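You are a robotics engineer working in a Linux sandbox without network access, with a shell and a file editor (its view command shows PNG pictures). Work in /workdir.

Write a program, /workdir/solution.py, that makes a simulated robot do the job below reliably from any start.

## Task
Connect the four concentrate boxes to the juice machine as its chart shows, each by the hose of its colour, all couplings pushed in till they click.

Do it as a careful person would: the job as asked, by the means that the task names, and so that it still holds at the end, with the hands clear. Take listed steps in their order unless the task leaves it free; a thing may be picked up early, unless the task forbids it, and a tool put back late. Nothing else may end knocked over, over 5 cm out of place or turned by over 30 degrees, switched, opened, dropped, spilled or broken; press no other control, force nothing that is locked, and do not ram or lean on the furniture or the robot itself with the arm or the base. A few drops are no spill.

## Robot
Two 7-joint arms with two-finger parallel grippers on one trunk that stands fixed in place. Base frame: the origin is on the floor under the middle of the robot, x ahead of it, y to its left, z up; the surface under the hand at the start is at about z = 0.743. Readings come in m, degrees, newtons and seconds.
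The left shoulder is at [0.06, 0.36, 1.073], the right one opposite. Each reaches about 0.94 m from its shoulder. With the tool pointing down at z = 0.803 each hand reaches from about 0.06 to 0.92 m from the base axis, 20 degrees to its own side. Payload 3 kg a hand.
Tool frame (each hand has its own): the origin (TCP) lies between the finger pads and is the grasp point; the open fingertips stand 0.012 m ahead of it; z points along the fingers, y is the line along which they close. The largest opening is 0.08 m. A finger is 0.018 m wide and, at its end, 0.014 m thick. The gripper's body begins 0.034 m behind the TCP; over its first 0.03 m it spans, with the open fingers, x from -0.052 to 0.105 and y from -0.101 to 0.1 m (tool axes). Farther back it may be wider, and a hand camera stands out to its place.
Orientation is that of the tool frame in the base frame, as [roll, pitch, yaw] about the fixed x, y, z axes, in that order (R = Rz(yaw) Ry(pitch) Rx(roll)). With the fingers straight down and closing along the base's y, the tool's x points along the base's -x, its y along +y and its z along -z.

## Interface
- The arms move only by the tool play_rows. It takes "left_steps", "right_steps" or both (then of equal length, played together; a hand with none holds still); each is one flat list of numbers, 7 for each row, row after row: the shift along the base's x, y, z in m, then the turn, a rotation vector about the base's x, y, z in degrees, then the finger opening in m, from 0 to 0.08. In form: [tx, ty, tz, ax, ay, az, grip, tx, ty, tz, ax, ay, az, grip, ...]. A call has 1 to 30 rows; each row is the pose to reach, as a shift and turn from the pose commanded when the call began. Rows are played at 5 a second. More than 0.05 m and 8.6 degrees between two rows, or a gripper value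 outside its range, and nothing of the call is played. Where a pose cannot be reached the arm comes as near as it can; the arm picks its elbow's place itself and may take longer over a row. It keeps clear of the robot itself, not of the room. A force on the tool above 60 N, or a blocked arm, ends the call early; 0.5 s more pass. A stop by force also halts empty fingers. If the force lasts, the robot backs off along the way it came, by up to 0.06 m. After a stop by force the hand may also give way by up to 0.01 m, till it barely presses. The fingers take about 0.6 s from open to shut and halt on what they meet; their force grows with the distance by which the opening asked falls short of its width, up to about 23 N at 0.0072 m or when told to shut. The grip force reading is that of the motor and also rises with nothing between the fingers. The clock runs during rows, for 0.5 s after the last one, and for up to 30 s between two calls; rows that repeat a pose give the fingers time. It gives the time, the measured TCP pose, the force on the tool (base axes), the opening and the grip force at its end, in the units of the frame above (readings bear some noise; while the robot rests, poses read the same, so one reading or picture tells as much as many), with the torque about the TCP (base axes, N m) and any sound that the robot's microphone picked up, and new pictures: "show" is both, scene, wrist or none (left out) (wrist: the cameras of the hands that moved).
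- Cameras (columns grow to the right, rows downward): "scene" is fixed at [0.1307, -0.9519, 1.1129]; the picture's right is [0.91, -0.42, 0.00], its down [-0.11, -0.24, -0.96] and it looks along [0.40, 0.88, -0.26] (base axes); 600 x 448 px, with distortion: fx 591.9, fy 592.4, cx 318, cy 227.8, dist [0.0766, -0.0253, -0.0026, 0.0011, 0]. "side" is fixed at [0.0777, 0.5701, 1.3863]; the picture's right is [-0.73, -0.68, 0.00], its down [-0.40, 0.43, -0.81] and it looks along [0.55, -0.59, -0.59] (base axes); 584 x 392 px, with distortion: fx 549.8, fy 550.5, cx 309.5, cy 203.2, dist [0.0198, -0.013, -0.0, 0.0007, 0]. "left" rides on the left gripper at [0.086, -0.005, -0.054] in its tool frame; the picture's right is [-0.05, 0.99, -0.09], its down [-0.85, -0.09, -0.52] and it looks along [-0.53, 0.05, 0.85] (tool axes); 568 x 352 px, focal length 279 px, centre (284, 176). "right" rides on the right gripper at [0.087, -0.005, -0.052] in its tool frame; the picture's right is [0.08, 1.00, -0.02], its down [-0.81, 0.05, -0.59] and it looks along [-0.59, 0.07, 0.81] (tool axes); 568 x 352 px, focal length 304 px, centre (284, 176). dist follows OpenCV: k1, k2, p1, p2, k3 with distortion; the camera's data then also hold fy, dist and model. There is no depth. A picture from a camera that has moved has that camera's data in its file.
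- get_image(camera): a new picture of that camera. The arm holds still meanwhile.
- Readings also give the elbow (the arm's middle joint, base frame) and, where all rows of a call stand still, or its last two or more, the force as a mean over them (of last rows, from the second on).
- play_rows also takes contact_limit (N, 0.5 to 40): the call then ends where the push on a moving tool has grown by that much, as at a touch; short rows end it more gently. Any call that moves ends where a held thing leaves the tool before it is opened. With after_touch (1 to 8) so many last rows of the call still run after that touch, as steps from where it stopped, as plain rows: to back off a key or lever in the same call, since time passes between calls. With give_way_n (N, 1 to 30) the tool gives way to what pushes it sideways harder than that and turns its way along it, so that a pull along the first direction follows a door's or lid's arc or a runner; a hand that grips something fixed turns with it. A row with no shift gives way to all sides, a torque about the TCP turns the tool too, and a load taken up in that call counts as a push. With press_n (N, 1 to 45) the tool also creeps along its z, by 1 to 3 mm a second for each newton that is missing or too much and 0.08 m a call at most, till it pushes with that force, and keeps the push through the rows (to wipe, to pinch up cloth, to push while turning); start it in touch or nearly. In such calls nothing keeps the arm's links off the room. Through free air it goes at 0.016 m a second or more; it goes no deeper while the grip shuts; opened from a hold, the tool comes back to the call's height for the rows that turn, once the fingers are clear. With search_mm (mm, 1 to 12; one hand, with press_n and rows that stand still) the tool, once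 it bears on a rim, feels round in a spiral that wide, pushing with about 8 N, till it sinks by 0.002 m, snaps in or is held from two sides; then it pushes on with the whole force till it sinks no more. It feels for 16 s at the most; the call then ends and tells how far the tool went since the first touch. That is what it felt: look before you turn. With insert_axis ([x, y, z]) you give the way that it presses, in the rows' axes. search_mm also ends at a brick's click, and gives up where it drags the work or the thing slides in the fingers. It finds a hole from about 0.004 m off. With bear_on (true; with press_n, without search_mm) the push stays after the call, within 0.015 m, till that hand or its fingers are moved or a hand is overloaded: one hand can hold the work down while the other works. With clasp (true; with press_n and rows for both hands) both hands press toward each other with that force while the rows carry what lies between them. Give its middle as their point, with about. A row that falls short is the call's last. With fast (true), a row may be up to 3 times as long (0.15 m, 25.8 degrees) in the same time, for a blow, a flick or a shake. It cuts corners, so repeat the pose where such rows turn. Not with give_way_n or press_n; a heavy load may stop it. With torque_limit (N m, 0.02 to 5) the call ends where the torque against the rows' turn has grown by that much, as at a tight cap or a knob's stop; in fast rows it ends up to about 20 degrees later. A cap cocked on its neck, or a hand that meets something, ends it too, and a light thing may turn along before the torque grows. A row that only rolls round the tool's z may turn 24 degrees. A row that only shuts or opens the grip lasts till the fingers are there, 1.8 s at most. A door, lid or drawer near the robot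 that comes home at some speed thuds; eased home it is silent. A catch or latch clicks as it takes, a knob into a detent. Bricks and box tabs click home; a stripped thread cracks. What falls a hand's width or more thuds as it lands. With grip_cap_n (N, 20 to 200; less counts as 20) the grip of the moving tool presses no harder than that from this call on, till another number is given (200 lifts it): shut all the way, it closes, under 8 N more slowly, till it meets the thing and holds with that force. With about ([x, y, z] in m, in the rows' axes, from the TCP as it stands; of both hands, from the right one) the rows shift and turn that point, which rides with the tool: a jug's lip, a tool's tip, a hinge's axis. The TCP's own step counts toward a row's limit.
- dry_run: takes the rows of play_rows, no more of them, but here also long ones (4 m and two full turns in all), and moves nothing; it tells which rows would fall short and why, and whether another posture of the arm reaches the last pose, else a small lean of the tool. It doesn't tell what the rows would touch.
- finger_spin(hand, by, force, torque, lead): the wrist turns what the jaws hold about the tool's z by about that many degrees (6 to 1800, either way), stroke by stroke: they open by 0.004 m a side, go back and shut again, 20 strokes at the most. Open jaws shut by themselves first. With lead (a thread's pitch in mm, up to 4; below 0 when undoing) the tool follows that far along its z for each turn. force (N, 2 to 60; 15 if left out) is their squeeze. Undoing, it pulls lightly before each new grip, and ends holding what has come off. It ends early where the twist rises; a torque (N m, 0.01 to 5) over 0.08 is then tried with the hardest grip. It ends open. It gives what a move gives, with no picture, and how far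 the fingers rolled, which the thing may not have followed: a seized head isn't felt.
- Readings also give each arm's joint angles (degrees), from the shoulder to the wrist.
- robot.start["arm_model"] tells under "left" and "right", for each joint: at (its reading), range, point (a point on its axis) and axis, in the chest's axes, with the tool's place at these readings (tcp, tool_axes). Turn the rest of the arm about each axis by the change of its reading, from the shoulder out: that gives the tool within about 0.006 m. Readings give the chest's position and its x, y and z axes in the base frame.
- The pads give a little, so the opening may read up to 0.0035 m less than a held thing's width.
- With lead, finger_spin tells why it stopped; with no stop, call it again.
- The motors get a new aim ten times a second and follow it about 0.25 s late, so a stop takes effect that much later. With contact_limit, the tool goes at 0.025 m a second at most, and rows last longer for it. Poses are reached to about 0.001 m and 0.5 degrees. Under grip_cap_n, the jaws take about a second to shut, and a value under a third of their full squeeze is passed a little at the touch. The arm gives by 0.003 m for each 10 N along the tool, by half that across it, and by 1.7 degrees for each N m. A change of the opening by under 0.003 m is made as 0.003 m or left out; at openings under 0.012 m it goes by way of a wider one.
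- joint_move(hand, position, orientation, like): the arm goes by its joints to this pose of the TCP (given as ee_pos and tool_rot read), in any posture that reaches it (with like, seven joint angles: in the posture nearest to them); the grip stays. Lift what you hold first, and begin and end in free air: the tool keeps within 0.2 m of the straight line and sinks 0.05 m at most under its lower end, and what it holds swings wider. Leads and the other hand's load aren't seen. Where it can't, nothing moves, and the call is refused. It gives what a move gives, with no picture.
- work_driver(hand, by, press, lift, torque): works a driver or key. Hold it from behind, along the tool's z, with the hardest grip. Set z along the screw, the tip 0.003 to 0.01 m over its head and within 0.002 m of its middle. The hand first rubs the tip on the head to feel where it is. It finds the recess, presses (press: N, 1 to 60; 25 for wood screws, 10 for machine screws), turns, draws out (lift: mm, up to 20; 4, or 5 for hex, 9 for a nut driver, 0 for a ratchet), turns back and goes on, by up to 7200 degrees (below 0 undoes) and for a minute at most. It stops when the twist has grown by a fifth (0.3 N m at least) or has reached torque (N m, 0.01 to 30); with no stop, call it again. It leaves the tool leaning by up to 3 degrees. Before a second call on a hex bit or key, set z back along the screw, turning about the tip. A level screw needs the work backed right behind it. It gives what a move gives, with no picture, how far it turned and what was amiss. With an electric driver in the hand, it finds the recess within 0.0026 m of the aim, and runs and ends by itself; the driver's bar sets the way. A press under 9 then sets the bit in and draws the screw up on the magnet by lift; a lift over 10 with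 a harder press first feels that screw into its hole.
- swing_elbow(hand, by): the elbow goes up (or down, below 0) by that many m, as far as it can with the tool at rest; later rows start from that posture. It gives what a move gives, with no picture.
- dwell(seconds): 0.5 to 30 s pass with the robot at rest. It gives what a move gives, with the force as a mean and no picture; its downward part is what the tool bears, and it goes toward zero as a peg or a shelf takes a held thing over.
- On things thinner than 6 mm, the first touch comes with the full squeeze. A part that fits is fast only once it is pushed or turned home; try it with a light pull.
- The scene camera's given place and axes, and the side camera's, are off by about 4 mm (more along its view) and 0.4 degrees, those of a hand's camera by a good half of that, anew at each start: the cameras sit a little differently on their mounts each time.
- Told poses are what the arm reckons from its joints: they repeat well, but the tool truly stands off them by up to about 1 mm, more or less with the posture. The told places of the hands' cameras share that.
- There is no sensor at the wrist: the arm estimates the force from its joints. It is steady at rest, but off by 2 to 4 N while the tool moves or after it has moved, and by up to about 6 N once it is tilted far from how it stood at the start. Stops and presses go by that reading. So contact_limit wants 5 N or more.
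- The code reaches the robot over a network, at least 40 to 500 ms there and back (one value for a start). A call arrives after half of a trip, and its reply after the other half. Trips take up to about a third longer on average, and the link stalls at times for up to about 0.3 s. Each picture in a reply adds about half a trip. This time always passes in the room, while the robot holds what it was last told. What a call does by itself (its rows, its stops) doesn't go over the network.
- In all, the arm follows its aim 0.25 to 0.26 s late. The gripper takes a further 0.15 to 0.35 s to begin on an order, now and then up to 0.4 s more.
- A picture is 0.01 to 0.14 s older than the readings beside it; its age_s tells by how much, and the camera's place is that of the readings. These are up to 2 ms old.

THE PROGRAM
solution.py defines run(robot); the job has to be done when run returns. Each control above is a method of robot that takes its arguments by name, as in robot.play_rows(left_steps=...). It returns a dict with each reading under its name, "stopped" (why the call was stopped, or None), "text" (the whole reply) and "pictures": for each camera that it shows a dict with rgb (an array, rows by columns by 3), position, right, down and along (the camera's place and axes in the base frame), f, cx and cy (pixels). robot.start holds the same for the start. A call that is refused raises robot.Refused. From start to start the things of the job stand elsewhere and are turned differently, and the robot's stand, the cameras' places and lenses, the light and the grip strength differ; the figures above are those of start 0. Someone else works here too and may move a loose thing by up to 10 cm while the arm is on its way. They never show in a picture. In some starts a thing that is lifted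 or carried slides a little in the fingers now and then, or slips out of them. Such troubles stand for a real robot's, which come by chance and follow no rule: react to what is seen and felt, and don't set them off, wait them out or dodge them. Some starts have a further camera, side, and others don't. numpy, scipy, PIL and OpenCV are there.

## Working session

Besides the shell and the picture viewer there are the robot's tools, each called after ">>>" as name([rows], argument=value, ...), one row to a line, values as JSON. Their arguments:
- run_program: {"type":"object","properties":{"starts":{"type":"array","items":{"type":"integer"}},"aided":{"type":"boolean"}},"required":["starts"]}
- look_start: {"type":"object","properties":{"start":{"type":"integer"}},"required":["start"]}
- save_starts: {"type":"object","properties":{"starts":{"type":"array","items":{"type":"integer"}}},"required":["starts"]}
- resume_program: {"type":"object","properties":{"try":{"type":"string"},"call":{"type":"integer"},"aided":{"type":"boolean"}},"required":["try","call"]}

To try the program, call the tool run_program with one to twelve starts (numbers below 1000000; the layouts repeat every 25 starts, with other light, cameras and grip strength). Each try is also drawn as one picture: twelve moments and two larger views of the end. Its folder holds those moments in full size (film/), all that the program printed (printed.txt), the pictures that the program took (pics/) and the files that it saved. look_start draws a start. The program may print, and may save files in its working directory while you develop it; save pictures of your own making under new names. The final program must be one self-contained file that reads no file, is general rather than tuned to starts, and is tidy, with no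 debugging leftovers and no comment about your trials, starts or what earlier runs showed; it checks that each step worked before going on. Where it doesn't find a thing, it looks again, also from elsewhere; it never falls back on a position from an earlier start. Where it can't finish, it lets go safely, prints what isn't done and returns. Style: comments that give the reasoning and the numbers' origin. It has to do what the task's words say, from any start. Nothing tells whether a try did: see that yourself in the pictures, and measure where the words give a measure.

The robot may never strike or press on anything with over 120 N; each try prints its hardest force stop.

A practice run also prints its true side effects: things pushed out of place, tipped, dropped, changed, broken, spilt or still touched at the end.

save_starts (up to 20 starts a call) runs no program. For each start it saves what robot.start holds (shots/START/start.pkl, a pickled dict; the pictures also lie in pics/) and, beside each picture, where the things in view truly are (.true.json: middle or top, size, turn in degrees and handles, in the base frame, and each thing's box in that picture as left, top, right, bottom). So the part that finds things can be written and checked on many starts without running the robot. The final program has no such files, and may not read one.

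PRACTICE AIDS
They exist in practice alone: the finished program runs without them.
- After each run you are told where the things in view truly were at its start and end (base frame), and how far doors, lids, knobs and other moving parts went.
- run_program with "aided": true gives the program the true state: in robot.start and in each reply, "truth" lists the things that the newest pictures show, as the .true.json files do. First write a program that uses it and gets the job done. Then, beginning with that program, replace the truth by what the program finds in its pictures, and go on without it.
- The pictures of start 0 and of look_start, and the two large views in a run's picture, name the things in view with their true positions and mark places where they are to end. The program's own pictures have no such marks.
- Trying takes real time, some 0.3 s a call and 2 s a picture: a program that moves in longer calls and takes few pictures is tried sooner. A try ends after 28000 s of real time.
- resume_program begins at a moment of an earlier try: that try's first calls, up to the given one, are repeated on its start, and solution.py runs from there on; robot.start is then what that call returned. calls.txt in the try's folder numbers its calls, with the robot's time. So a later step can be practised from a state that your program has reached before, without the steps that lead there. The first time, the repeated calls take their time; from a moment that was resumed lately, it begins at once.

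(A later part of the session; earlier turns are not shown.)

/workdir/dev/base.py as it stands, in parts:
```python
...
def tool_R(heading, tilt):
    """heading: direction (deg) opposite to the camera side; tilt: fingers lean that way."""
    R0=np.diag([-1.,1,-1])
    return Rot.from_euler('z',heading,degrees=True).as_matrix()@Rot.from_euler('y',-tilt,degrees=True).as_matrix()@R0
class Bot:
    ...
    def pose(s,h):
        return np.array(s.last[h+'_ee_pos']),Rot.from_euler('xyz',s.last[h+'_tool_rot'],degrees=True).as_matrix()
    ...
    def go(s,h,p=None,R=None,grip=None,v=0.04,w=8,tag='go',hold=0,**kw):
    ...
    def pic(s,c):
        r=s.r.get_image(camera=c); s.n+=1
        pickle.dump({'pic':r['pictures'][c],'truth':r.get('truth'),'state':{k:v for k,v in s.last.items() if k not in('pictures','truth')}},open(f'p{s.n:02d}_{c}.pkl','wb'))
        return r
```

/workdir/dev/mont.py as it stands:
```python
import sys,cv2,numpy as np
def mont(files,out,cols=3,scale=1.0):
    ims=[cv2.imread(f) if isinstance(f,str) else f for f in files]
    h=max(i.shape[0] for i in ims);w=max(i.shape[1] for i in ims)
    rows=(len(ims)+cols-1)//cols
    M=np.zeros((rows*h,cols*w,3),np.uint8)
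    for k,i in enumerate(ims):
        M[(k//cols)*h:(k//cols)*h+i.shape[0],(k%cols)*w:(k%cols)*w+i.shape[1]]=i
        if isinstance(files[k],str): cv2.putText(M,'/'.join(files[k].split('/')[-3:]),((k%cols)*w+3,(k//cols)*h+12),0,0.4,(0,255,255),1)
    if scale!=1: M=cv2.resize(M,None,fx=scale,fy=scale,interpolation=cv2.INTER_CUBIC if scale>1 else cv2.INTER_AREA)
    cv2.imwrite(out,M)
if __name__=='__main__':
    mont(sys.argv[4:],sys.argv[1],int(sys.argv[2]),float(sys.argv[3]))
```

View /workdir/view/a.png

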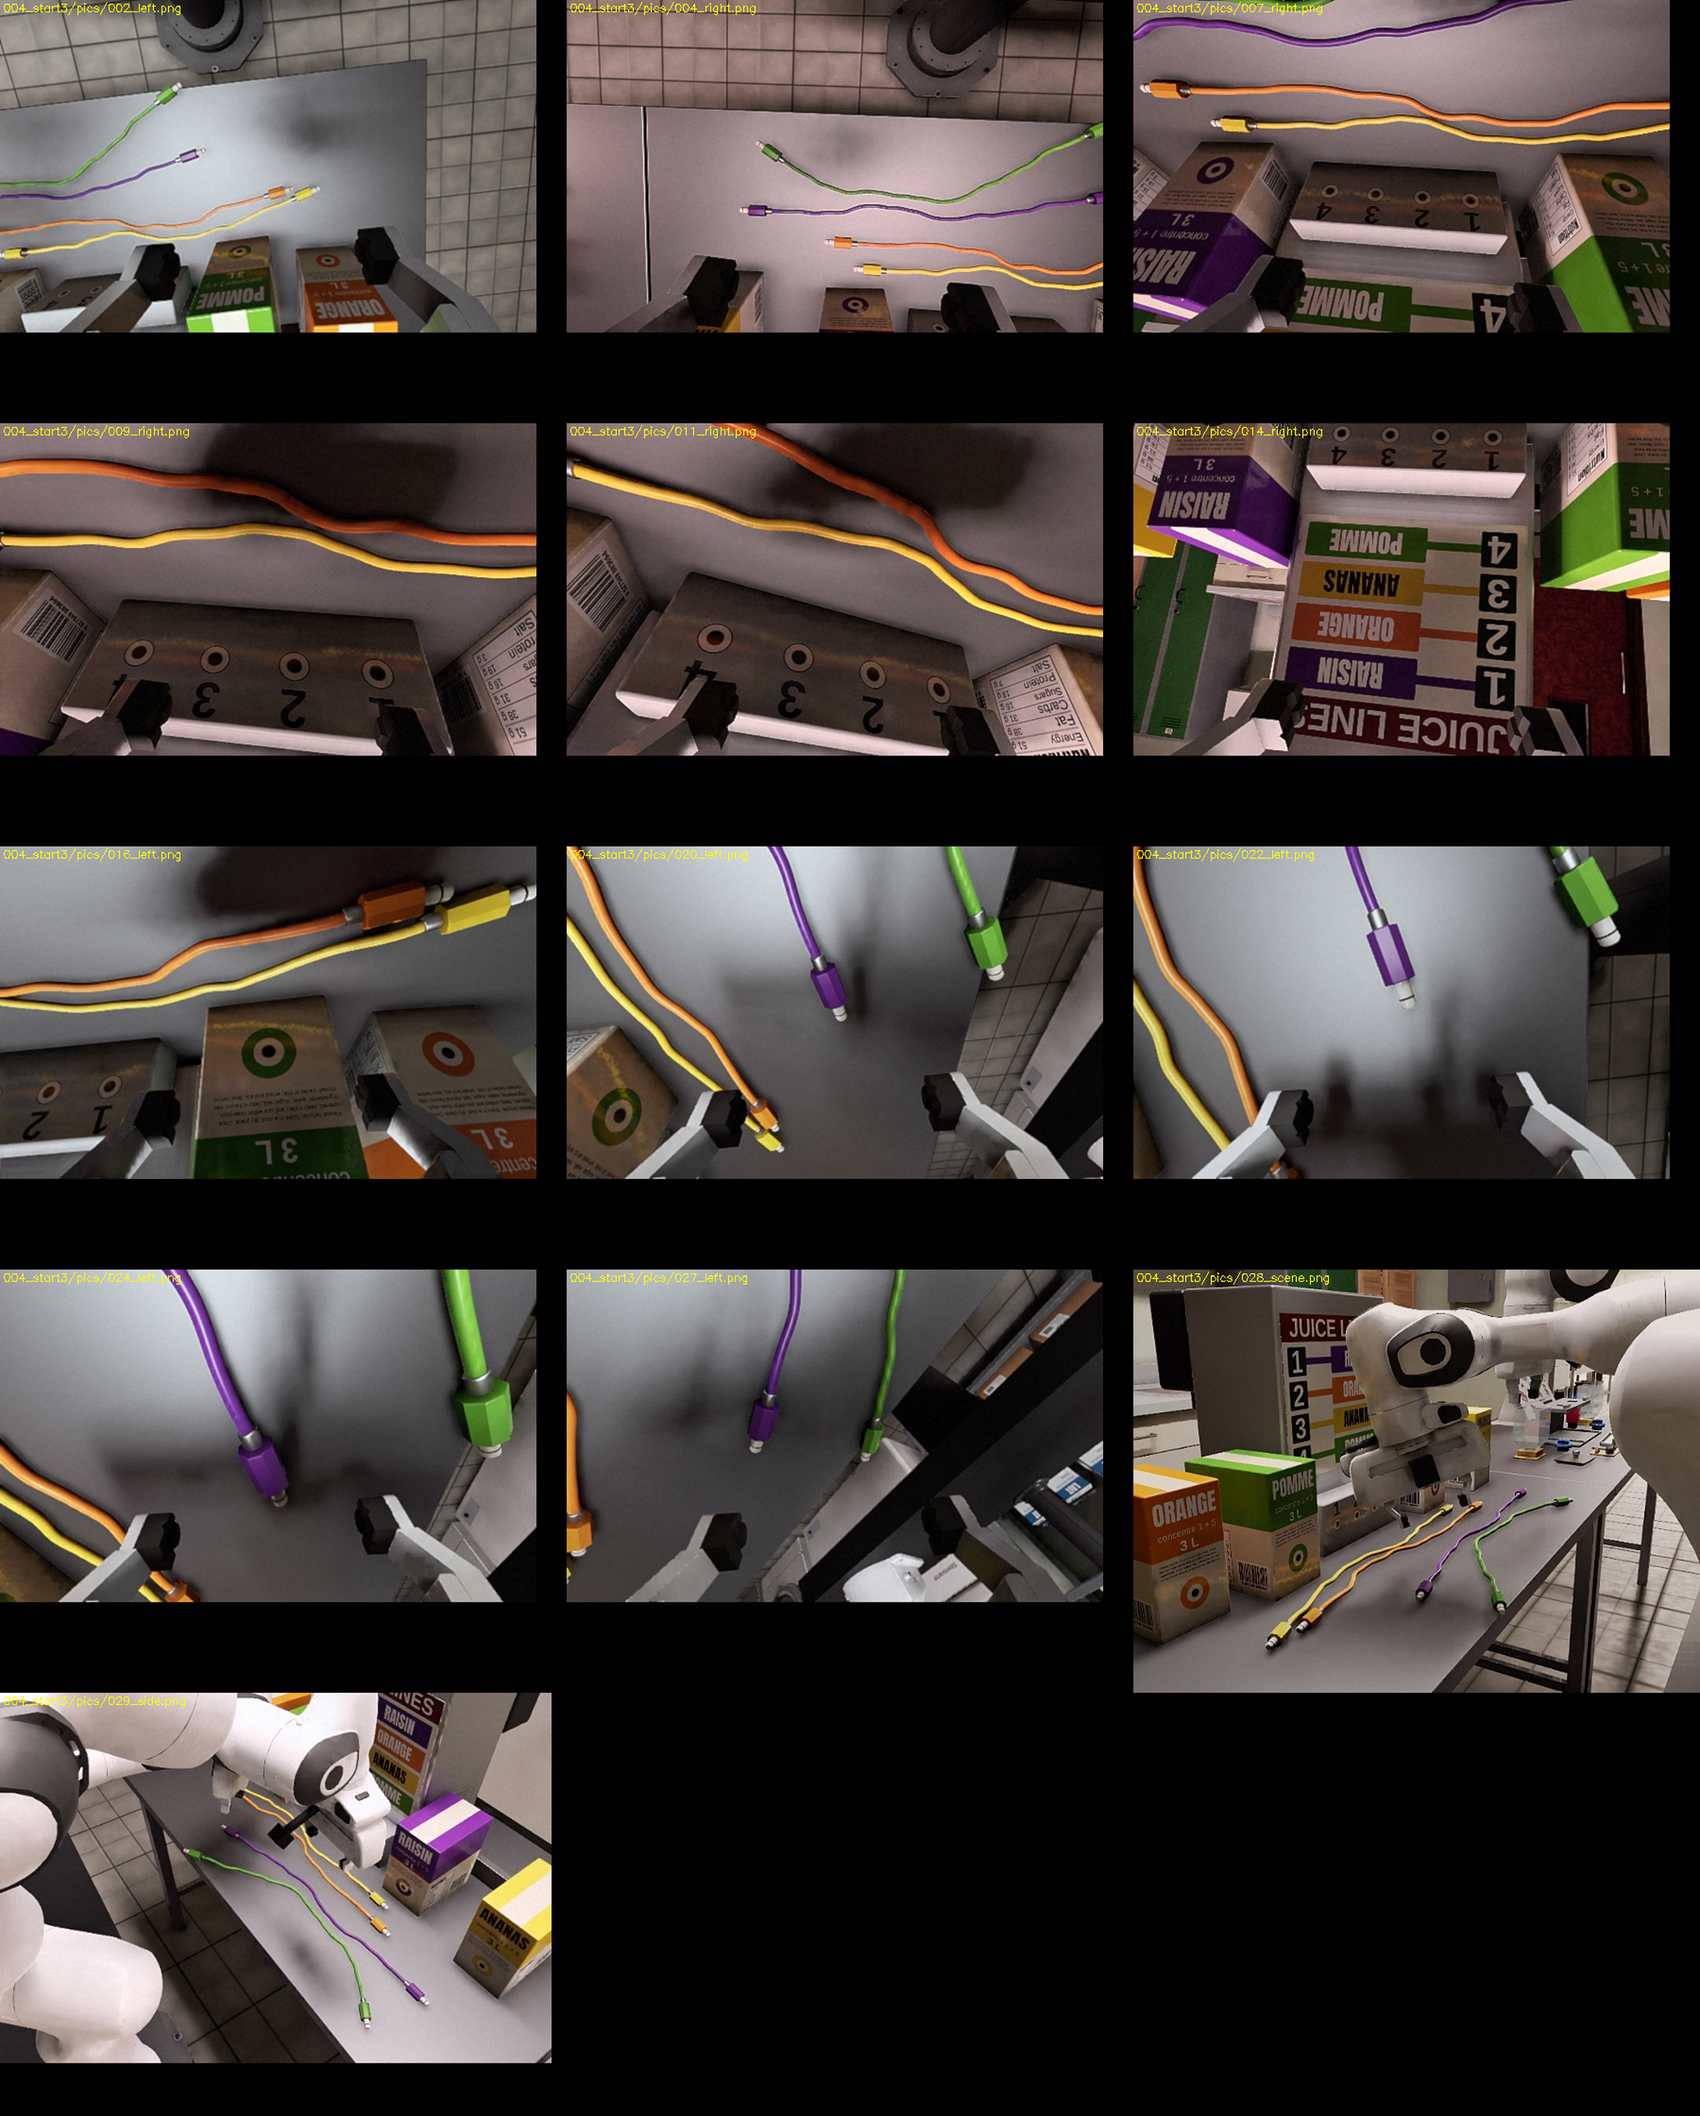

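```bash
cd /workdir && cat > dev/geo.py <<'E'
import numpy as np, cv2, pickle, json
def load(f):
    if f.endswith('.pkl'): return pickle.load(open(f,'rb'))['pic']
    p=json.load(open(f.replace('.png','.json'))); p={k:(np.array(v) if isinstance(v,list) else v) for k,v in p.items()}
    p['rgb']=cv2.imread(f)[:,:,::-1].copy(); return p
def Rc(p): return np.array([p['right'],p['down'],p['along']])
def proj(p,X):
    q=(np.asarray(X)-p['position'])@Rc(p).T
    x=q[...,0]/q[...,2];y=q[...,1]/q[...,2]
    if 'dist' in p:
        k1,k2,p1,p2,k3=p['dist'];r=x*x+y*y;k=1+k1*r+k2*r*r+k3*r**3
        x,y=x*k+2*p1*x*y+p2*(r+2*x*x),y*k+p1*(r+2*y*y)+2*p2*x*y
    return np.stack([x*p['f']+p['cx'],y*p.get('fy',p['f'])+p['cy']],-1)
def ray(p,uv):
    d=np.array([(uv[0]-p['cx'])/p['f'],(uv[1]-p['cy'])/p.get('fy',p['f']),1])@Rc(p); return d/np.linalg.norm(d)
def tri(obs):
    A=0;b=0
    for p,uv in obs:
        d=ray(p,uv);M=np.eye(3)-np.outer(d,d);A=A+M;b=b+M@p['position']
    X=np.linalg.solve(A,b); return X,[np.round(proj(p,X)-uv,1) for p,uv in obs]
def onz(p,uv,z):
    d=ray(p,uv);return p['position']+d*(z-p['position'][2])/d[2]
def rect(p,o,u,v,ur,vr,res,grid=None):
    a,b=np.meshgrid(np.arange(*ur,res),np.arange(*vr,res))
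    X=np.array(o)+a[...,None]*np.array(u)+b[...,None]*np.array(v)
    m=proj(p,X).astype(np.float32)
    im=cv2.remap(p['rgb'],m[...,0],m[...,1],cv2.INTER_CUBIC)[:,:,::-1].copy()
    if grid:
        for t in np.arange(np.ceil(ur[0]/grid),ur[1]/grid):
            for s in np.arange(np.ceil(vr[0]/grid),vr[1]/grid):
                cv2.circle(im,(int(round((t*grid-ur[0])/res)),int(round((s*grid-vr[0])/res))),2 if t==0 or s==0 else 1,(0,0,255) if t==0 or s==0 else (255,255,0),-1)
    return im
E
cat > dev/t1.py <<'E'
import sys; sys.path.insert(0,'dev')
from geo import *; from mont import mont
D='runs/004_start3/pics/'
k=2070/1732/1.15
P=lambda n:load(D+n+'.png')
def px(x,y,c,r): return np.array([x*k-c*600,y*k-r*448])
a,b,c,d=P('007_right'),P('009_right'),P('011_right'),P('014_right')
for A,B,C,Dd in [((1354,195),(142,664),(728,650),(1366,442)),((1401,198),(219,671),(814,669),(1416,443)),((1449,201),(299,678),(889,687),(1468,444)),((1499,204),(385,686),(957,702),(1522,446))]:
    print(tri([(a,px(*A,2,0)),(b,px(*B,0,1)),(c,px(*C,1,1)),(d,px(*Dd,2,1))]))
print('block',tri([(a,px(1314,223,2,0)),(b,px(62,721,0,1)),(c,px(627,701,1,1)),(d,px(1331,474,2,1))]))
print('block',tri([(a,px(1536,241,2,0)),(d,px(1553,483,2,1))]))
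print('blockback',tri([(a,px(1326,242,2,0)),(d,px(1341,496,2,1))]))
print('pomme',tri([(a,px(1438,292,2,0)),(d,px(1454,538,2,1))]))
print(onz(b,px(125,611,0,1),.741),onz(b,px(421,632,0,1),.741))
ims=[]
for n in('020_left','022_left','024_left'):
    h=np.radians(110);ims.append(rect(P(n),[0.496,0.066,0.75],[np.cos(h),np.sin(h),0],[np.sin(h),-np.cos(h),0],(-.06,.05),(-.03,.03),.0002,.01))
h=np.radians(-86);u=np.array([np.cos(h),np.sin(h),0]);v=np.array([-u[1],u[0],0])
ims.append(rect(P('016_left'),np.array([0.747,0.147,0.741])-v*.08,u,[0,0,-1],(-.07,.07),(-.12,.01),.00025,.01))
ims.append(rect(b,[0.765,-0.085,0.741],[0,-1,0],[0,0,-1],(-.12,.12),(-.12,.01),.0004,.01))
ims.append(rect(d,[0.82,-0.085,0.741],[0,-1,0],[0,0,-1],(-.2,.2),(-.5,.01),.001,.05))
mont(ims,'view/a.png',3)
E
python3 dev/t1.py
```

```text
(array([ 0.72831029, -0.18504148,  0.7906856 ]), [array([0.3, 0.1]), array([-0.2,  1. ]), array([-2.7, -0.4]), array([ 1. , -0.9])])
(array([ 0.72419248, -0.12611185,  0.79137682]), [array([ 0.2, -0.1]), array([-0.2,  0.8]), array([-1.9,  0.5]), array([ 0.9, -1.1])])
(array([ 0.72143353, -0.06803291,  0.79152614]), [array([0., 0.]), array([0.5, 0.9]), array([-0.8, -0. ]), array([ 0.2, -0.8])])
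(array([ 0.72017873, -0.00854104,  0.790814  ]), [array([0. , 0.4]), array([0.6, 0.2]), array([-0.9,  0.4]), array([ 0.3, -1.2])])
block (array([ 0.73157681, -0.22225084,  0.83227433]), [array([-0.4,  0.6]), array([ 1.4, -1.7]), array([-2.7,  2. ]), array([ 0.6, -0.8])])
block (array([0.72211181, 0.02749538, 0.83290046]), [array([-1.1,  0.1]), array([ 1.1, -0.2])])
blockback (array([ 0.77746999, -0.22358227,  0.83391901]), [array([-3.1, -0.2]), array([2.9, 0.2])])
pomme (array([ 0.7819151 , -0.07283688,  0.87898014]), [array([-0.5, -0. ]), array([ 0.4, -0. ])])
[ 0.73329577 -0.22297483  0.741     ] [0.72214593 0.0286073  0.741     ]
```

View /workdir/view/a.png

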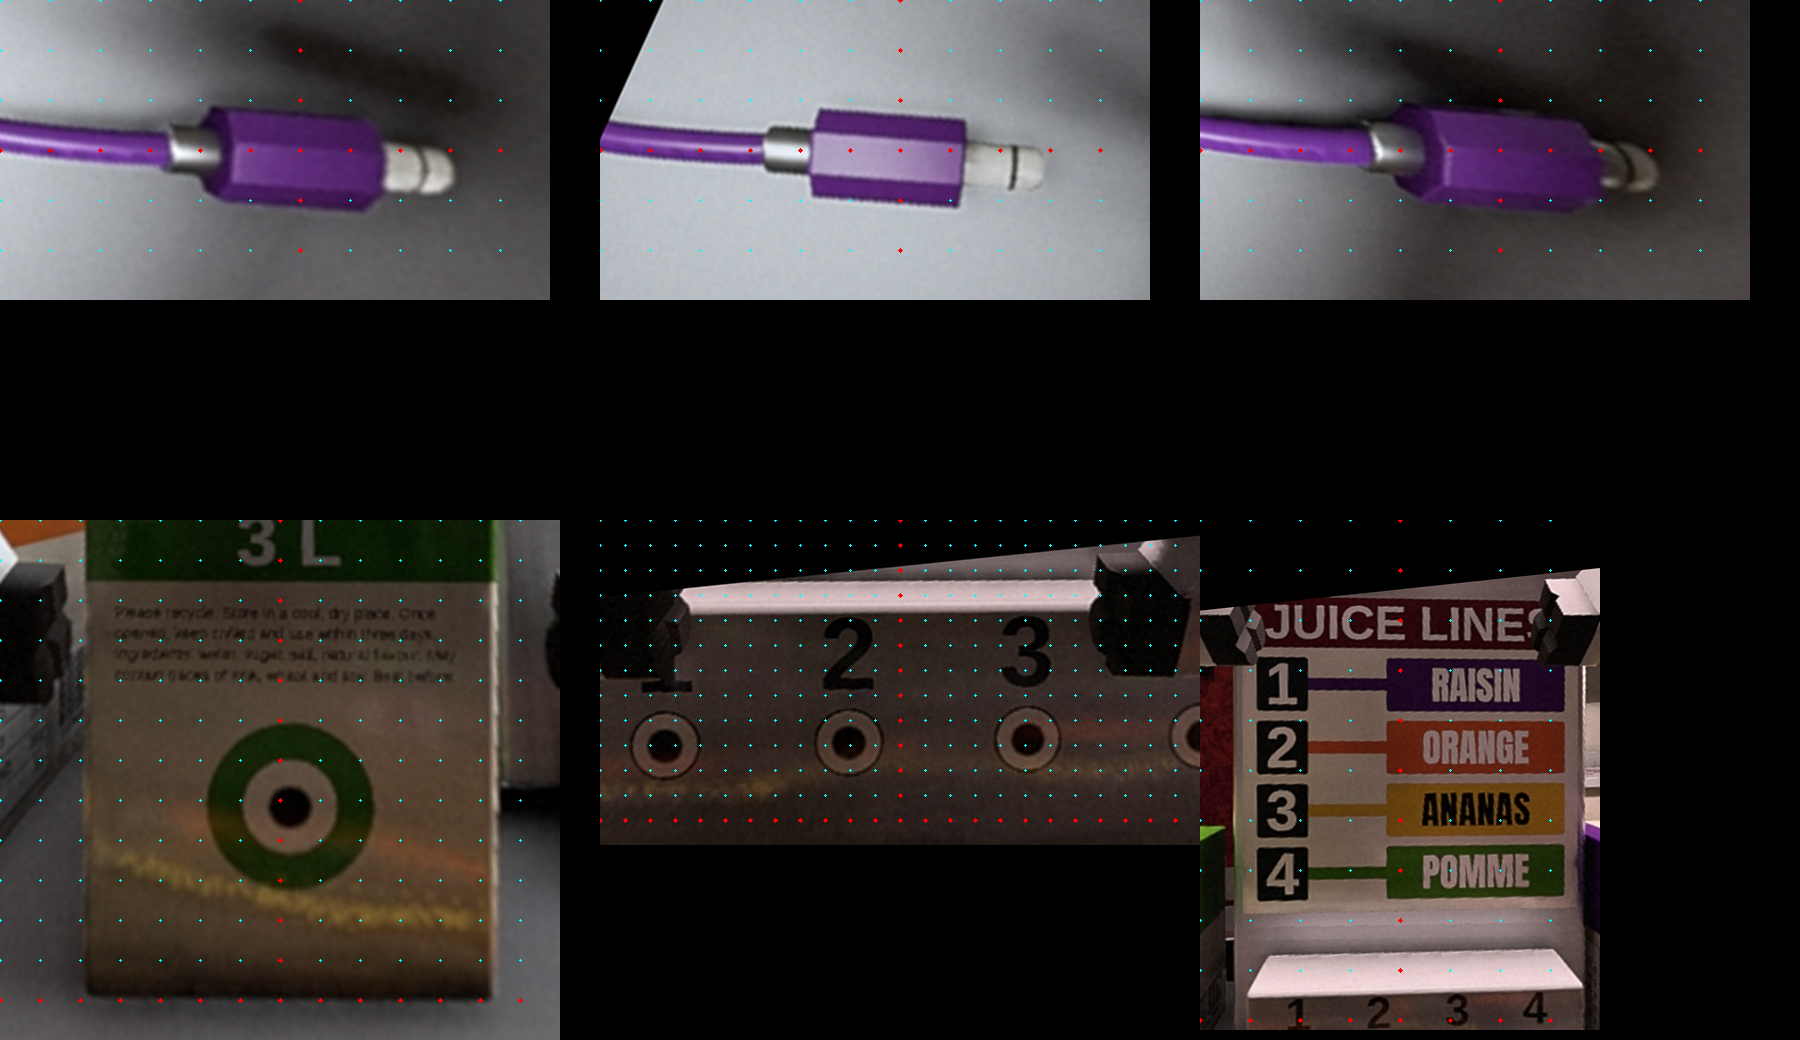

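```bash
cd /workdir && cat >> dev/base.py <<'E'
def hv(a): return np.array([np.cos(np.radians(a)),np.sin(np.radians(a)),0])
Z=np.array([0,0,1.])
def tr(r,name):
    return [{k:v for k,v in t.items() if k not in('box','size')} for t in r['truth'] if name in t['name']]
E
cat dev/base.py > solution.py; cat >> solution.py <<'E'
def run(robot):
    b=Bot(robot); h='left'
    c=np.array([0.496,0.066,0.75])-hv(107)*0.008
    b.go(h,c+Z*.12,tool_R(107,15),grip=.04); b.go(h,c+Z*.03,tool_R(107,15)); b.pic(h)
    b.go(h,c+Z*.005,tool_R(107,15),contact_limit=6); b.pic(h);b.pic('scene')
    b.go(h,grip=0,hold=2); print(tr(b.pic(h),'purple'))
    b.go(h,c+Z*.08); print(tr(b.pic(h),'purple'))
    s=np.array([0.722,-0.009,0.791]); n=hv(2.4)
    p=s-n*(0.036+0.02)+Z*.005
    b.go(h,p-n*.05+Z*.02,tool_R(2.4,15)); print(tr(b.pic(h),'purple'))
    b.go(h,p,tool_R(2.4,15)); b.go(h,p,tool_R(2.4,15)); print(tr(b.pic(h),'purple'))
    b.go(h,p+n*.03,tool_R(2.4,15),contact_limit=5,v=.003); print(tr(b.pic(h),'purple'))
    b.go(h,hold=10,press_n=25,search_mm=5,insert_axis=list(n)); print(tr(b.pic(h),'purple')); b.pic('scene'); b.pic('side')
    print(b.last['text'],b.last.keys())
    b.go(h,b.pose(h)[0]-n*.004,contact_limit=6,v=.001); print(tr(b.pic(h),'purple'))
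    b.go(h,grip=.04,hold=2)
    b.go(h,b.pose(h)[0]-n*.03+Z*.06); print(tr(b.pic(h),'purple')); b.pic('scene')
    b.go(h,[.5,.25,1.0],tool_R(0,0))
    h='right'
    b.go(h,[.55,-.5,.95],tool_R(-90,0)); r=b.pic(h); print(tr(r,'purple'))
    c=np.array(min(tr(r,'purple coupling'),key=lambda t:t['centre'][1])['centre'])
    e=np.array(min(tr(r,'purple hose')[0]['corners'],key=lambda q:np.linalg.norm(q-c)))
    a=np.degrees(np.arctan2(*(c-e)[[1,0]])); print(a)
    c=c-hv(a)*.008
    b.go(h,c+Z*.12,tool_R(a,15),grip=.04); b.go(h,c+Z*.03,tool_R(a,15)); b.pic(h)
    b.go(h,c+Z*.005,tool_R(a,15),contact_limit=6)
    b.go(h,grip=0,hold=2); print(tr(b.pic(h),'purple'))
    b.go(h,c+Z*.08); 
    n=hv(5); s=np.array([0.778,-0.309,0.791])-n*.08
    p=s-n*(0.036+0.02)+Z*.005
    b.go(h,p-n*.05+Z*.02,tool_R(5,15)); print(tr(b.pic(h),'purple'))
    b.go(h,p,tool_R(5,15)); b.go(h,p,tool_R(5,15)); print(tr(b.pic(h),'purple'))
    b.go(h,p+n*.03,tool_R(5,15),contact_limit=5,v=.003); print(tr(b.pic(h),'purple'))
    b.go(h,hold=10,press_n=20,search_mm=5,insert_axis=list(n)); r=b.pic(h); print(tr(r,'purple'),tr(r,'grape')); b.pic('scene'); b.pic('side')
    b.go(h,grip=.04,hold=2)
    b.go(h,b.pose(h)[0]-n*.03+Z*.06); print(tr(b.pic(h),'purple')); b.pic('scene')
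E
```

```text
(no output)
```

>>> run_program(starts=[3], aided=true)

```text
start 3: the program ran to its end; ended at 57 s after 52 calls; force stops 0; side effects: none; picture: runs/005_start3/film.png
truly, at the start (base frame, m): orange hose middle [0.612, -0.062, 0.745]; orange coupling middle [0.577, 0.219, 0.75], turned -175.0 degrees; orange coupling middle [0.616, -0.347, 0.75], turned 136.0 degrees; green hose middle [0.495, -0.212, 0.745]; green coupling middle [0.388, 0.042, 0.75], turned 119.0 degrees; green coupling middle [0.47, -0.48, 0.75], turned -22.0 degrees; purple hose middle [0.548, -0.214, 0.745]; purple coupling middle [0.496, 0.066, 0.75], turned 146.0 degrees; purple coupling middle [0.574, -0.499, 0.75], turned 159.0 degrees; yellow hose middle [0.64, -0.009, 0.745]; yellow coupling middle [0.583, 0.268, 0.75], turned -175.0 degrees; yellow coupling middle [0.659, -0.293, 0.75], turned 167.0 degrees; apple concentrate box middle [0.747, 0.147, 0.836], turned -86.0 degrees; grape concentrate box middle [0.778, -0.309, 0.836], turned -85.0 degrees; orange concentrate box middle [0.777, 0.295, 0.836], turned -91.0 degrees; pineapple concentrate box middle [0.77, -0.527, 0.836], turned -86.0 degrees
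truly, at the end (base frame, m): orange hose middle [0.612, -0.062, 0.745]; orange coupling middle [0.577, 0.219, 0.75], turned -175.0 degrees; orange coupling middle [0.616, -0.347, 0.75], turned 136.0 degrees; green hose middle [0.457, -0.174, 0.745]; green coupling middle [0.378, 0.093, 0.75], turned -150.0 degrees; green coupling middle [0.476, -0.457, 0.75], turned 180.0 degrees; purple hose middle [0.566, -0.172, 0.763]; purple coupling middle [0.704, -0.008, 0.791], turned 70.0 degrees; purple coupling middle [0.687, -0.318, 0.789], turned 180.0 degrees; yellow hose middle [0.64, -0.009, 0.745]; yellow coupling middle [0.583, 0.268, 0.75], turned -175.0 degrees; yellow coupling middle [0.659, -0.293, 0.75], turned 167.0 degrees; grape concentrate box middle [0.789, -0.308, 0.836], turned -84.0 degrees; pineapple concentrate box middle [0.77, -0.527, 0.836], turned -86.0 degrees; apple concentrate box middle [0.747, 0.148, 0.836], turned -87.0 degrees; orange concentrate box middle [0.777, 0.295, 0.836], turned -91.0 degrees
llow a turn about the tool's z of: [170.0, -250.0]", "stopped in row 8 (right hand): the force on the tool changed by as much as was asked; the commanded pose now lies on the row's line, as far along as the tool got"]
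[{'name': 'purple hose', 'centre': [0.557, -0.17, 0.764], 'corners': [[0.501, -0.266, 0.752], [0.643, -0.321, 0.79], [0.678, -0.009, 0.791], [0.567, -0.056, 0.761]], 'top_z': 0.791}, {'name': 'purple coupling', 'centre': [0.704, -0.008, 0.791], 'yaw': 79.0, 'tilt': 90, 'foot_top_z': [0.782, 0.8]}, {'name': 'purple coupling', 'centre': [0.669, -0.319, 0.79], 'yaw': 111.0, 'tilt': 90, 'foot_top_z': [0.781, 0.799]}]
go t 53.1 [0.6787, -0.3194, 0.7932] [179.7, 22.7, -174.6] F [-7.0, -2.1, 2.7] T [0.16, -0.57, 0.03] gap 0.0175 27.1 stop stopped in row 11 (right hand): it sank and bears again, or is held from two sides; the commanded pose is now the measured one ["right joints allow a turn about the tool's z of: [180.0, -260.0]", 'the right tool went since the first touch: [0.0175, 0.0002, -0.0023]', 'stopped in row 11 (right hand): it sank and bears again, or is held from two sides; the commanded pose is now the measured one']
[{'name': 'purple hose', 'centre': [0.566, -0.172, 0.762], 'corners': [[0.517, -0.271, 0.749], [0.662, -0.321, 0.786], [0.678, -0.009, 0.791], [0.568, -0.058, 0.761]], 'top_z': 0.791}, {'name': 'purple coupling', 'centre': [0.704, -0.008, 0.791], 'yaw': 71.0, 'tilt': 90, 'foot_top_z': [0.781, 0.8]}, {'name': 'purple coupling', 'centre': [0.687, -0.318, 0.788], 'yaw': -176.0, 'tilt': 96, 'foot_top_z': [0.777, 0.8]}] [{'name': 'grape concentrate box', 'centre': [0.789, -0.308, 0.836], 'yaw': -84.0, 'tilt': 0, 'foot_top_z': [0.741, 0.931]}]
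go t 55.1 [0.6784, -0.3193, 0.792] [179.7, 22.6, -174.7] F [-1.9, -0.6, 0.8] T [-0.05, -0.1, 0.01] gap 0.0405 0.1 stop None ["right joints allow a turn about the tool's z of: [180.0, -260.0]"]
go t 56.3 [0.6486, -0.3217, 0.8524] [179.7, 22.7, -174.7] F [-1.2, -1.7, 0.9] T [0.26, 0.09, 0.12] gap 0.0405 0.1 stop None ["right joints allow a turn about the tool's z of: [170.0, -260.0]"]
[{'name': 'purple hose', 'centre': [0.566, -0.172, 0.763], 'corners': [[0.516, -0.271, 0.75], [0.661, -0.32, 0.788], [0.678, -0.009, 0.791], [0.568, -0.058, 0.761]], 'top_z': 0.791}, {'name': 'purple coupling', 'centre': [0.704, -0.008, 0.791], 'yaw': 70.0, 'tilt': 90, 'foot_top_z': [0.781, 0.8]}, {'name': 'purple coupling', 'centre': [0.687, -0.318, 0.789], 'yaw': 180.0, 'tilt': 93, 'foot_top_z': [0.779, 0.8]}]
```

```bash
cd /workdir; sed -e "s/\"[a-z]* joints allow[^\"]*\"//; s/{'name': 'purple hose[^}]*}//; s/'name': 'purple coupling', //g; s/'foot_top_z': \[[^]]*\]//g" runs/005_start3/printed.txt | cut -c1-520; python3 dev/mont.py view/a.png 4 0.8 $(ls runs/005_start3/pics/*.png | tail -n +5 | head -24)
```

```text
go t 3.8 [0.4983, 0.0577, 0.8704] [179.9, 15.1, -73.0] F [0.1, -0.8, 0.4] T [0.14, 0.07, 0.09] gap 0.04 0.2 stop None []
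go t 5.1 [0.4978, 0.0598, 0.7789] [179.9, 15.0, -73.0] F [0.7, -0.9, 1.7] T [0.13, 0.02, -0.01] gap 0.04 0.1 stop None []
go t 6.9 [0.4984, 0.0576, 0.7554] [179.9, 14.9, -73.0] F [0.4, -1.1, 1.6] T [0.25, -0.05, 0.15] gap 0.04 0.1 stop None []
go t 8.8 [0.4984, 0.0575, 0.7557] [179.9, 14.9, -73.0] F [0.6, -1.1, 1.5] T [0.25, -0.03, 0.16] gap 0.0175 27.1 stop None []
[, {'centre': [0.496, 0.066, 0.75], 'yaw': -19.0, 'tilt': 90, }, {'centre': [0.574, -0.499, 0.75], 'yaw': -177.0, 'tilt': 90, }]
go t 10.1 [0.4983, 0.0576, 0.8299] [179.9, 14.9, -73.0] F [1.1, -0.6, 0.5] T [0.14, 0.18, -0.07] gap 0.0175 27.1 stop None []
[, {'centre': [0.496, 0.067, 0.824], 'yaw': 24.0, 'tilt': 90, }, {'centre': [0.573, -0.486, 0.75], 'yaw': -178.0, 'tilt': 90, }]
go t 13.7 [0.6166, -0.0127, 0.8164] [-179.7, 15.4, -177.4] F [-0.1, -1.7, 1.6] T [0.13, 0.09, 0.09] gap 0.0174 27.1 stop None []
[, {'centre': [0.627, -0.013, 0.811], 'yaw': -38.0, 'tilt': 91, }, {'centre': [0.578, -0.511, 0.75], 'yaw': -175.0, 'tilt': 90, }]
go t 14.9 [0.6652, -0.0115, 0.7957] [-179.9, 14.6, -177.9] F [-0.5, 0.0, 1.2] T [0.08, 0.07, 0.08] gap 0.0174 27.1 stop None []
go t 15.7 [0.6666, -0.0111, 0.796] [179.8, 15.1, -177.3] F [0.5, -0.4, 0.6] T [0.24, 0.14, -0.13] gap 0.0174 27.2 stop None []
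[, {'centre': [0.677, -0.011, 0.79], 'yaw': 5.0, 'tilt': 90, }, {'centre': [0.577, -0.503, 0.75], 'yaw': -172.0, 'tilt': 90, }]
go t 17.6 [0.6773, -0.0109, 0.7955] [179.8, 15.1, -177.4] F [-0.4, -0.4, 0.9] T [0.19, 0.02, 0.1] gap 0.0174 27.0 stop stopped in row 5 (left hand): the force on the tool changed by as much as was asked; the commanded pose now lies on the row's line, as far along as the tool got [, "stopped in row 5 (left hand): the force on the tool changed by as much as was asked; the commanded pose now lies on the row's line, as far along as the tool got"]
[, {'centre': [0.688, -0.011, 0.79], 'yaw': 7.0, 'tilt': 90, }, {'centre': [0.577, -0.501, 0.75], 'yaw': -172.0, 'tilt': 90, }]
go t 23.2 [0.6934, -0.0081, 0.7965] [179.4, 14.2, -177.1] F [-1.0, -0.6, -0.1] T [0.22, 0.13, -0.01] gap 0.0174 27.2 stop stopped in row 11 (left hand): it sank and bears again, or is held from two sides; the commanded pose is now the measured one [, 'the left tool went since the first touch: [0.0159, 0.003, 0.001]', 'heard: snap', 'stopped in row 11 (left hand): it sank and bears again, or is held from two sides; the commanded pose is now the measured one']
[, {'centre': [0.704, -0.008, 0.791], 'yaw': 116.0, 'tilt': 90, }, {'centre': [0.575, -0.496, 0.75], 'yaw': -172.0, 'tilt': 90, }]
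clock: 23.2
left_ee_pos: [0.6934, -0.0081, 0.7965]
left_tool_rot: [179.4, 14.2, -177.1]
left_force: [-1.0, -0.6, -0.1]
left_mean force: [-8.59, -0.48, 1.39]
left_torque: [0.22, 0.13, -0.01]
left_finger_gap: 0.0174
left_grasp_force: 27.2
left_joint angles: [61.6, 57.3, -36.0, 88.6, 35.3, 34.5, 17.3]
left_elbow: [0.2459, 0.117, 1.1869]
right_ee_pos: [0.6142, -0.3336, 1.0735]
right_tool_rot: [-180.0, 0.0, 180.0]
right_force: [-1.0, -0.5, 1.5]
right_mean force: [-0.05, -0.25, 0.1]
right_torque: [0.11, -0.09, 0.0]
right_finger_gap: 0.08
right_grasp_force: 0.1
right_joint angles: [4.3, 1.1, -1.5, 116.8, 0.0, 62.1, 2.7]
right_elbow: [0.149, -0.356, 1.3869]
left joints allow a turn about the tool's z of: [270.0, -110.0]
the left tool went since the first touch: [0.0159, 0.003, 0.001]
chest position: [-0.0001, -0.0002, 1.0729]
chest axes: [[1.0, 0.0, 0.0], [0.0, 1.0, 0.0001], [0.0, -0.0001, 1.0]]
heard: snap
stopped in row 11 (left hand): it sank and bears again, or is held from two sides; the commanded pose is now the measured one dict_keys(['stopped', 'text', 'clock', 'left_ee_pos', 'left_tool_rot', 'left_force', 'left_mean force', 'left_torque', 'left_finger_gap', 'left_grasp_force', 'left_joint angles', 'left_elbow', 'right_ee_pos', 'right_tool_rot', 'right_force', 'right_mean force', 'right_torque', 'right_finger_gap', 'right_grasp_force', 'right_joint angles', 'right_elbow', , 'the left tool went since the first 
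go t 25.2 [0.6933, -0.0081, 0.7965] [179.5, 14.3, -177.0] F [0.3, -1.2, 0.5] T [0.24, 0.09, -0.02] gap 0.0174 27.2 stop stopped in row 4 (left hand): the force on the tool changed by as much as was asked; the commanded pose now lies on the row's line, as far along as the tool got [, "stopped in row 4 (left hand): the force on the tool changed by as much as was asked; the commanded pose now lies on the row's line, as far along as the tool got"]
[, {'centre': [0.704, -0.008, 0.791], 'yaw': 110.0, 'tilt': 90, }, {'centre': [0.575, -0.496, 0.75], 'yaw': -172.0, 'tilt': 90, }]
go t 27.1 [0.6933, -0.0081, 0.7965] [179.5, 14.3, -177.0] F [-0.2, -1.2, 0.3] T [0.24, 0.1, 0.0] gap 0.0404 0.0 stop None []
go t 28.1 [0.6628, -0.0092, 0.8559] [179.5, 14.3, -177.0] F [0.8, -1.4, 0.0] T [0.28, 0.06, -0.08] gap 0.0404 0.1 stop None []
[, {'centre': [0.704, -0.008, 0.791], 'yaw': 108.0, 'tilt': 90, }, {'centre': [0.575, -0.496, 0.75], 'yaw': -172.0, 'tilt': 90, }]
go t 30.9 [0.4999, 0.2493, 0.9999] [-179.9, 0.2, 179.8] F [0.7, -1.5, 0.5] T [0.36, 0.03, -0.03] gap 0.0404 0.0 stop None []
go t 33.9 [0.5489, -0.4998, 0.9503] [-180.0, -0.3, 89.8] F [-1.4, -0.8, 1.7] T [0.04, -0.13, 0.16] gap 0.08 0.0 stop None []
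[, {'centre': [0.704, -0.008, 0.791], 'yaw': 108.0, 'tilt': 90, }, {'centre': [0.575, -0.496, 0.75], 'yaw': -172.0, 'tilt': 90, }]
-81.2538377374448
go t 35.5 [0.5741, -0.4884, 0.8703] [-179.7, 15.2, 99.2] F [-0.8, -0.7, 2.3] T [0.02, -0.07, -0.03] gap 0.04 0.0 stop None []
go t 36.7 [0.5744, -0.4882, 0.78] [-179.9, 15.1, 98.5] F [-1.3, -0.2, 0.3] T [-0.01, -0.15, 0.11] gap 0.04 0.0 stop None []
go t 38.5 [0.5736, -0.4878, 0.7552] [179.6, 14.9, 98.4] F [-1.2, -1.6, 1.3] T [0.06, -0.16, 0.15] gap 0.04 0.2 stop None []
go t 40.1 [0.5735, -0.4878, 0.755] [179.6, 14.9, 98.9] F [-0.8, -1.8, 0.3] T [0.07, 0.03, 0.04] gap 0.0175 27.0 stop None []
[, {'centre': [0.704, -0.008, 0.791], 'yaw': 106.0, 'tilt': 90, }, {'centre': [0.575, -0.496, 0.75], 'yaw': -171.0, 'tilt': 90, }]
go t 41.3 [0.574, -0.4878, 0.8292] [179.7, 14.9, 99.0] F [0.1, -0.8, 0.7] T [0.1, -0.01, 0.08] gap 0.0175 26.9 stop None []
go t 44.4 [0.5928, -0.3259, 0.8166] [179.7, 15.3, -175.5] F [-0.1, -0.7, -0.6] T [0.12, 0.01, -0.06] gap 0.0175 27.5 stop None []
[, {'centre': [0.704, -0.008, 0.791], 'yaw': 90.0, 'tilt': 90, }, {'centre': [0.601, -0.325, 0.812], 'yaw': -176.0, 'tilt': 90, }]
go t 45.6 [0.642, -0.3203, 0.7965] [-180.0, 14.9, -174.9] F [-2.1, -0.4, 1.4] T [-0.1, -0.11, -0.08] gap 0.0175 27.2 stop None []
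go t 46.4 [0.6423, -0.3213, 0.7958] [-180.0, 14.9, -175.0] F [-0.3, -0.8, 1.0] T [0.02, 0.03, 0.05] gap 0.0175 27.1 stop None []
[, {'centre': [0.704, -0.008, 0.791], 'yaw': 85.0, 'tilt': 90, }, {'centre': [0.651, -0.32, 0.79], 'yaw': 93.0, 'tilt': 90, }]
go t 48.9 [0.6604, -0.3194, 0.7959] [-180.0, 14.9, -174.9] F [-0.3, -0.9, 0.7] T [0.01, 0.08, -0.08] gap 0.0175 27.2 stop stopped in row 8 (right hand): the force on the tool changed by as much as was asked; the commanded pose now lies on the row's line, as far along as the tool got [, "stopped in row 8 (right hand): the force on the tool changed by as much as was asked; the commanded pose now lies on the row's line, as far along as the tool got"]
[, {'centre': [0.704, -0.008, 0.791], 'yaw': 79.0, 'tilt': 90, }, {'centre': [0.669, -0.319, 0.79], 'yaw': 111.0, 'tilt': 90, }]
go t 53.1 [0.6787, -0.3194, 0.7932] [179.7, 22.7, -174.6] F [-7.0, -2.1, 2.7] T [0.16, -0.57, 0.03] gap 0.0175 27.1 stop stopped in row 11 (right hand): it sank and bears again, or is held from two sides; the commanded pose is now the measured one [, 'the right tool went since the first touch: [0.0175, 0.0002, -0.0023]', 'stopped in row 11 (right hand): it sank and bears again, or is held from two sides; the commanded pose is now the measured one']
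[, {'centre': [0.704, -0.008, 0.791], 'yaw': 71.0, 'tilt': 90, }, {'centre': [0.687, -0.318, 0.788], 'yaw': -176.0, 'tilt': 96, }] [{'name': 'grape concentrate box', 'centre': [0.789, -0.308, 0.836], 'yaw': -84.0, 'tilt': 0, }]
go t 55.1 [0.6784, -0.3193, 0.792] [179.7, 22.6, -174.7] F [-1.9, -0.6, 0.8] T [-0.05, -0.1, 0.01] gap 0.0405 0.1 stop None []
go t 56.3 [0.6486, -0.3217, 0.8524] [179.7, 22.7, -174.7] F [-1.2, -1.7, 0.9] T [0.26, 0.09, 0.12] gap 0.0405 0.1 stop None []
[, {'centre': [0.704, -0.008, 0.791], 'yaw': 70.0, 'tilt': 90, }, {'centre': [0.687, -0.318, 0.789], 'yaw': 180.0, 'tilt': 93, }]
```

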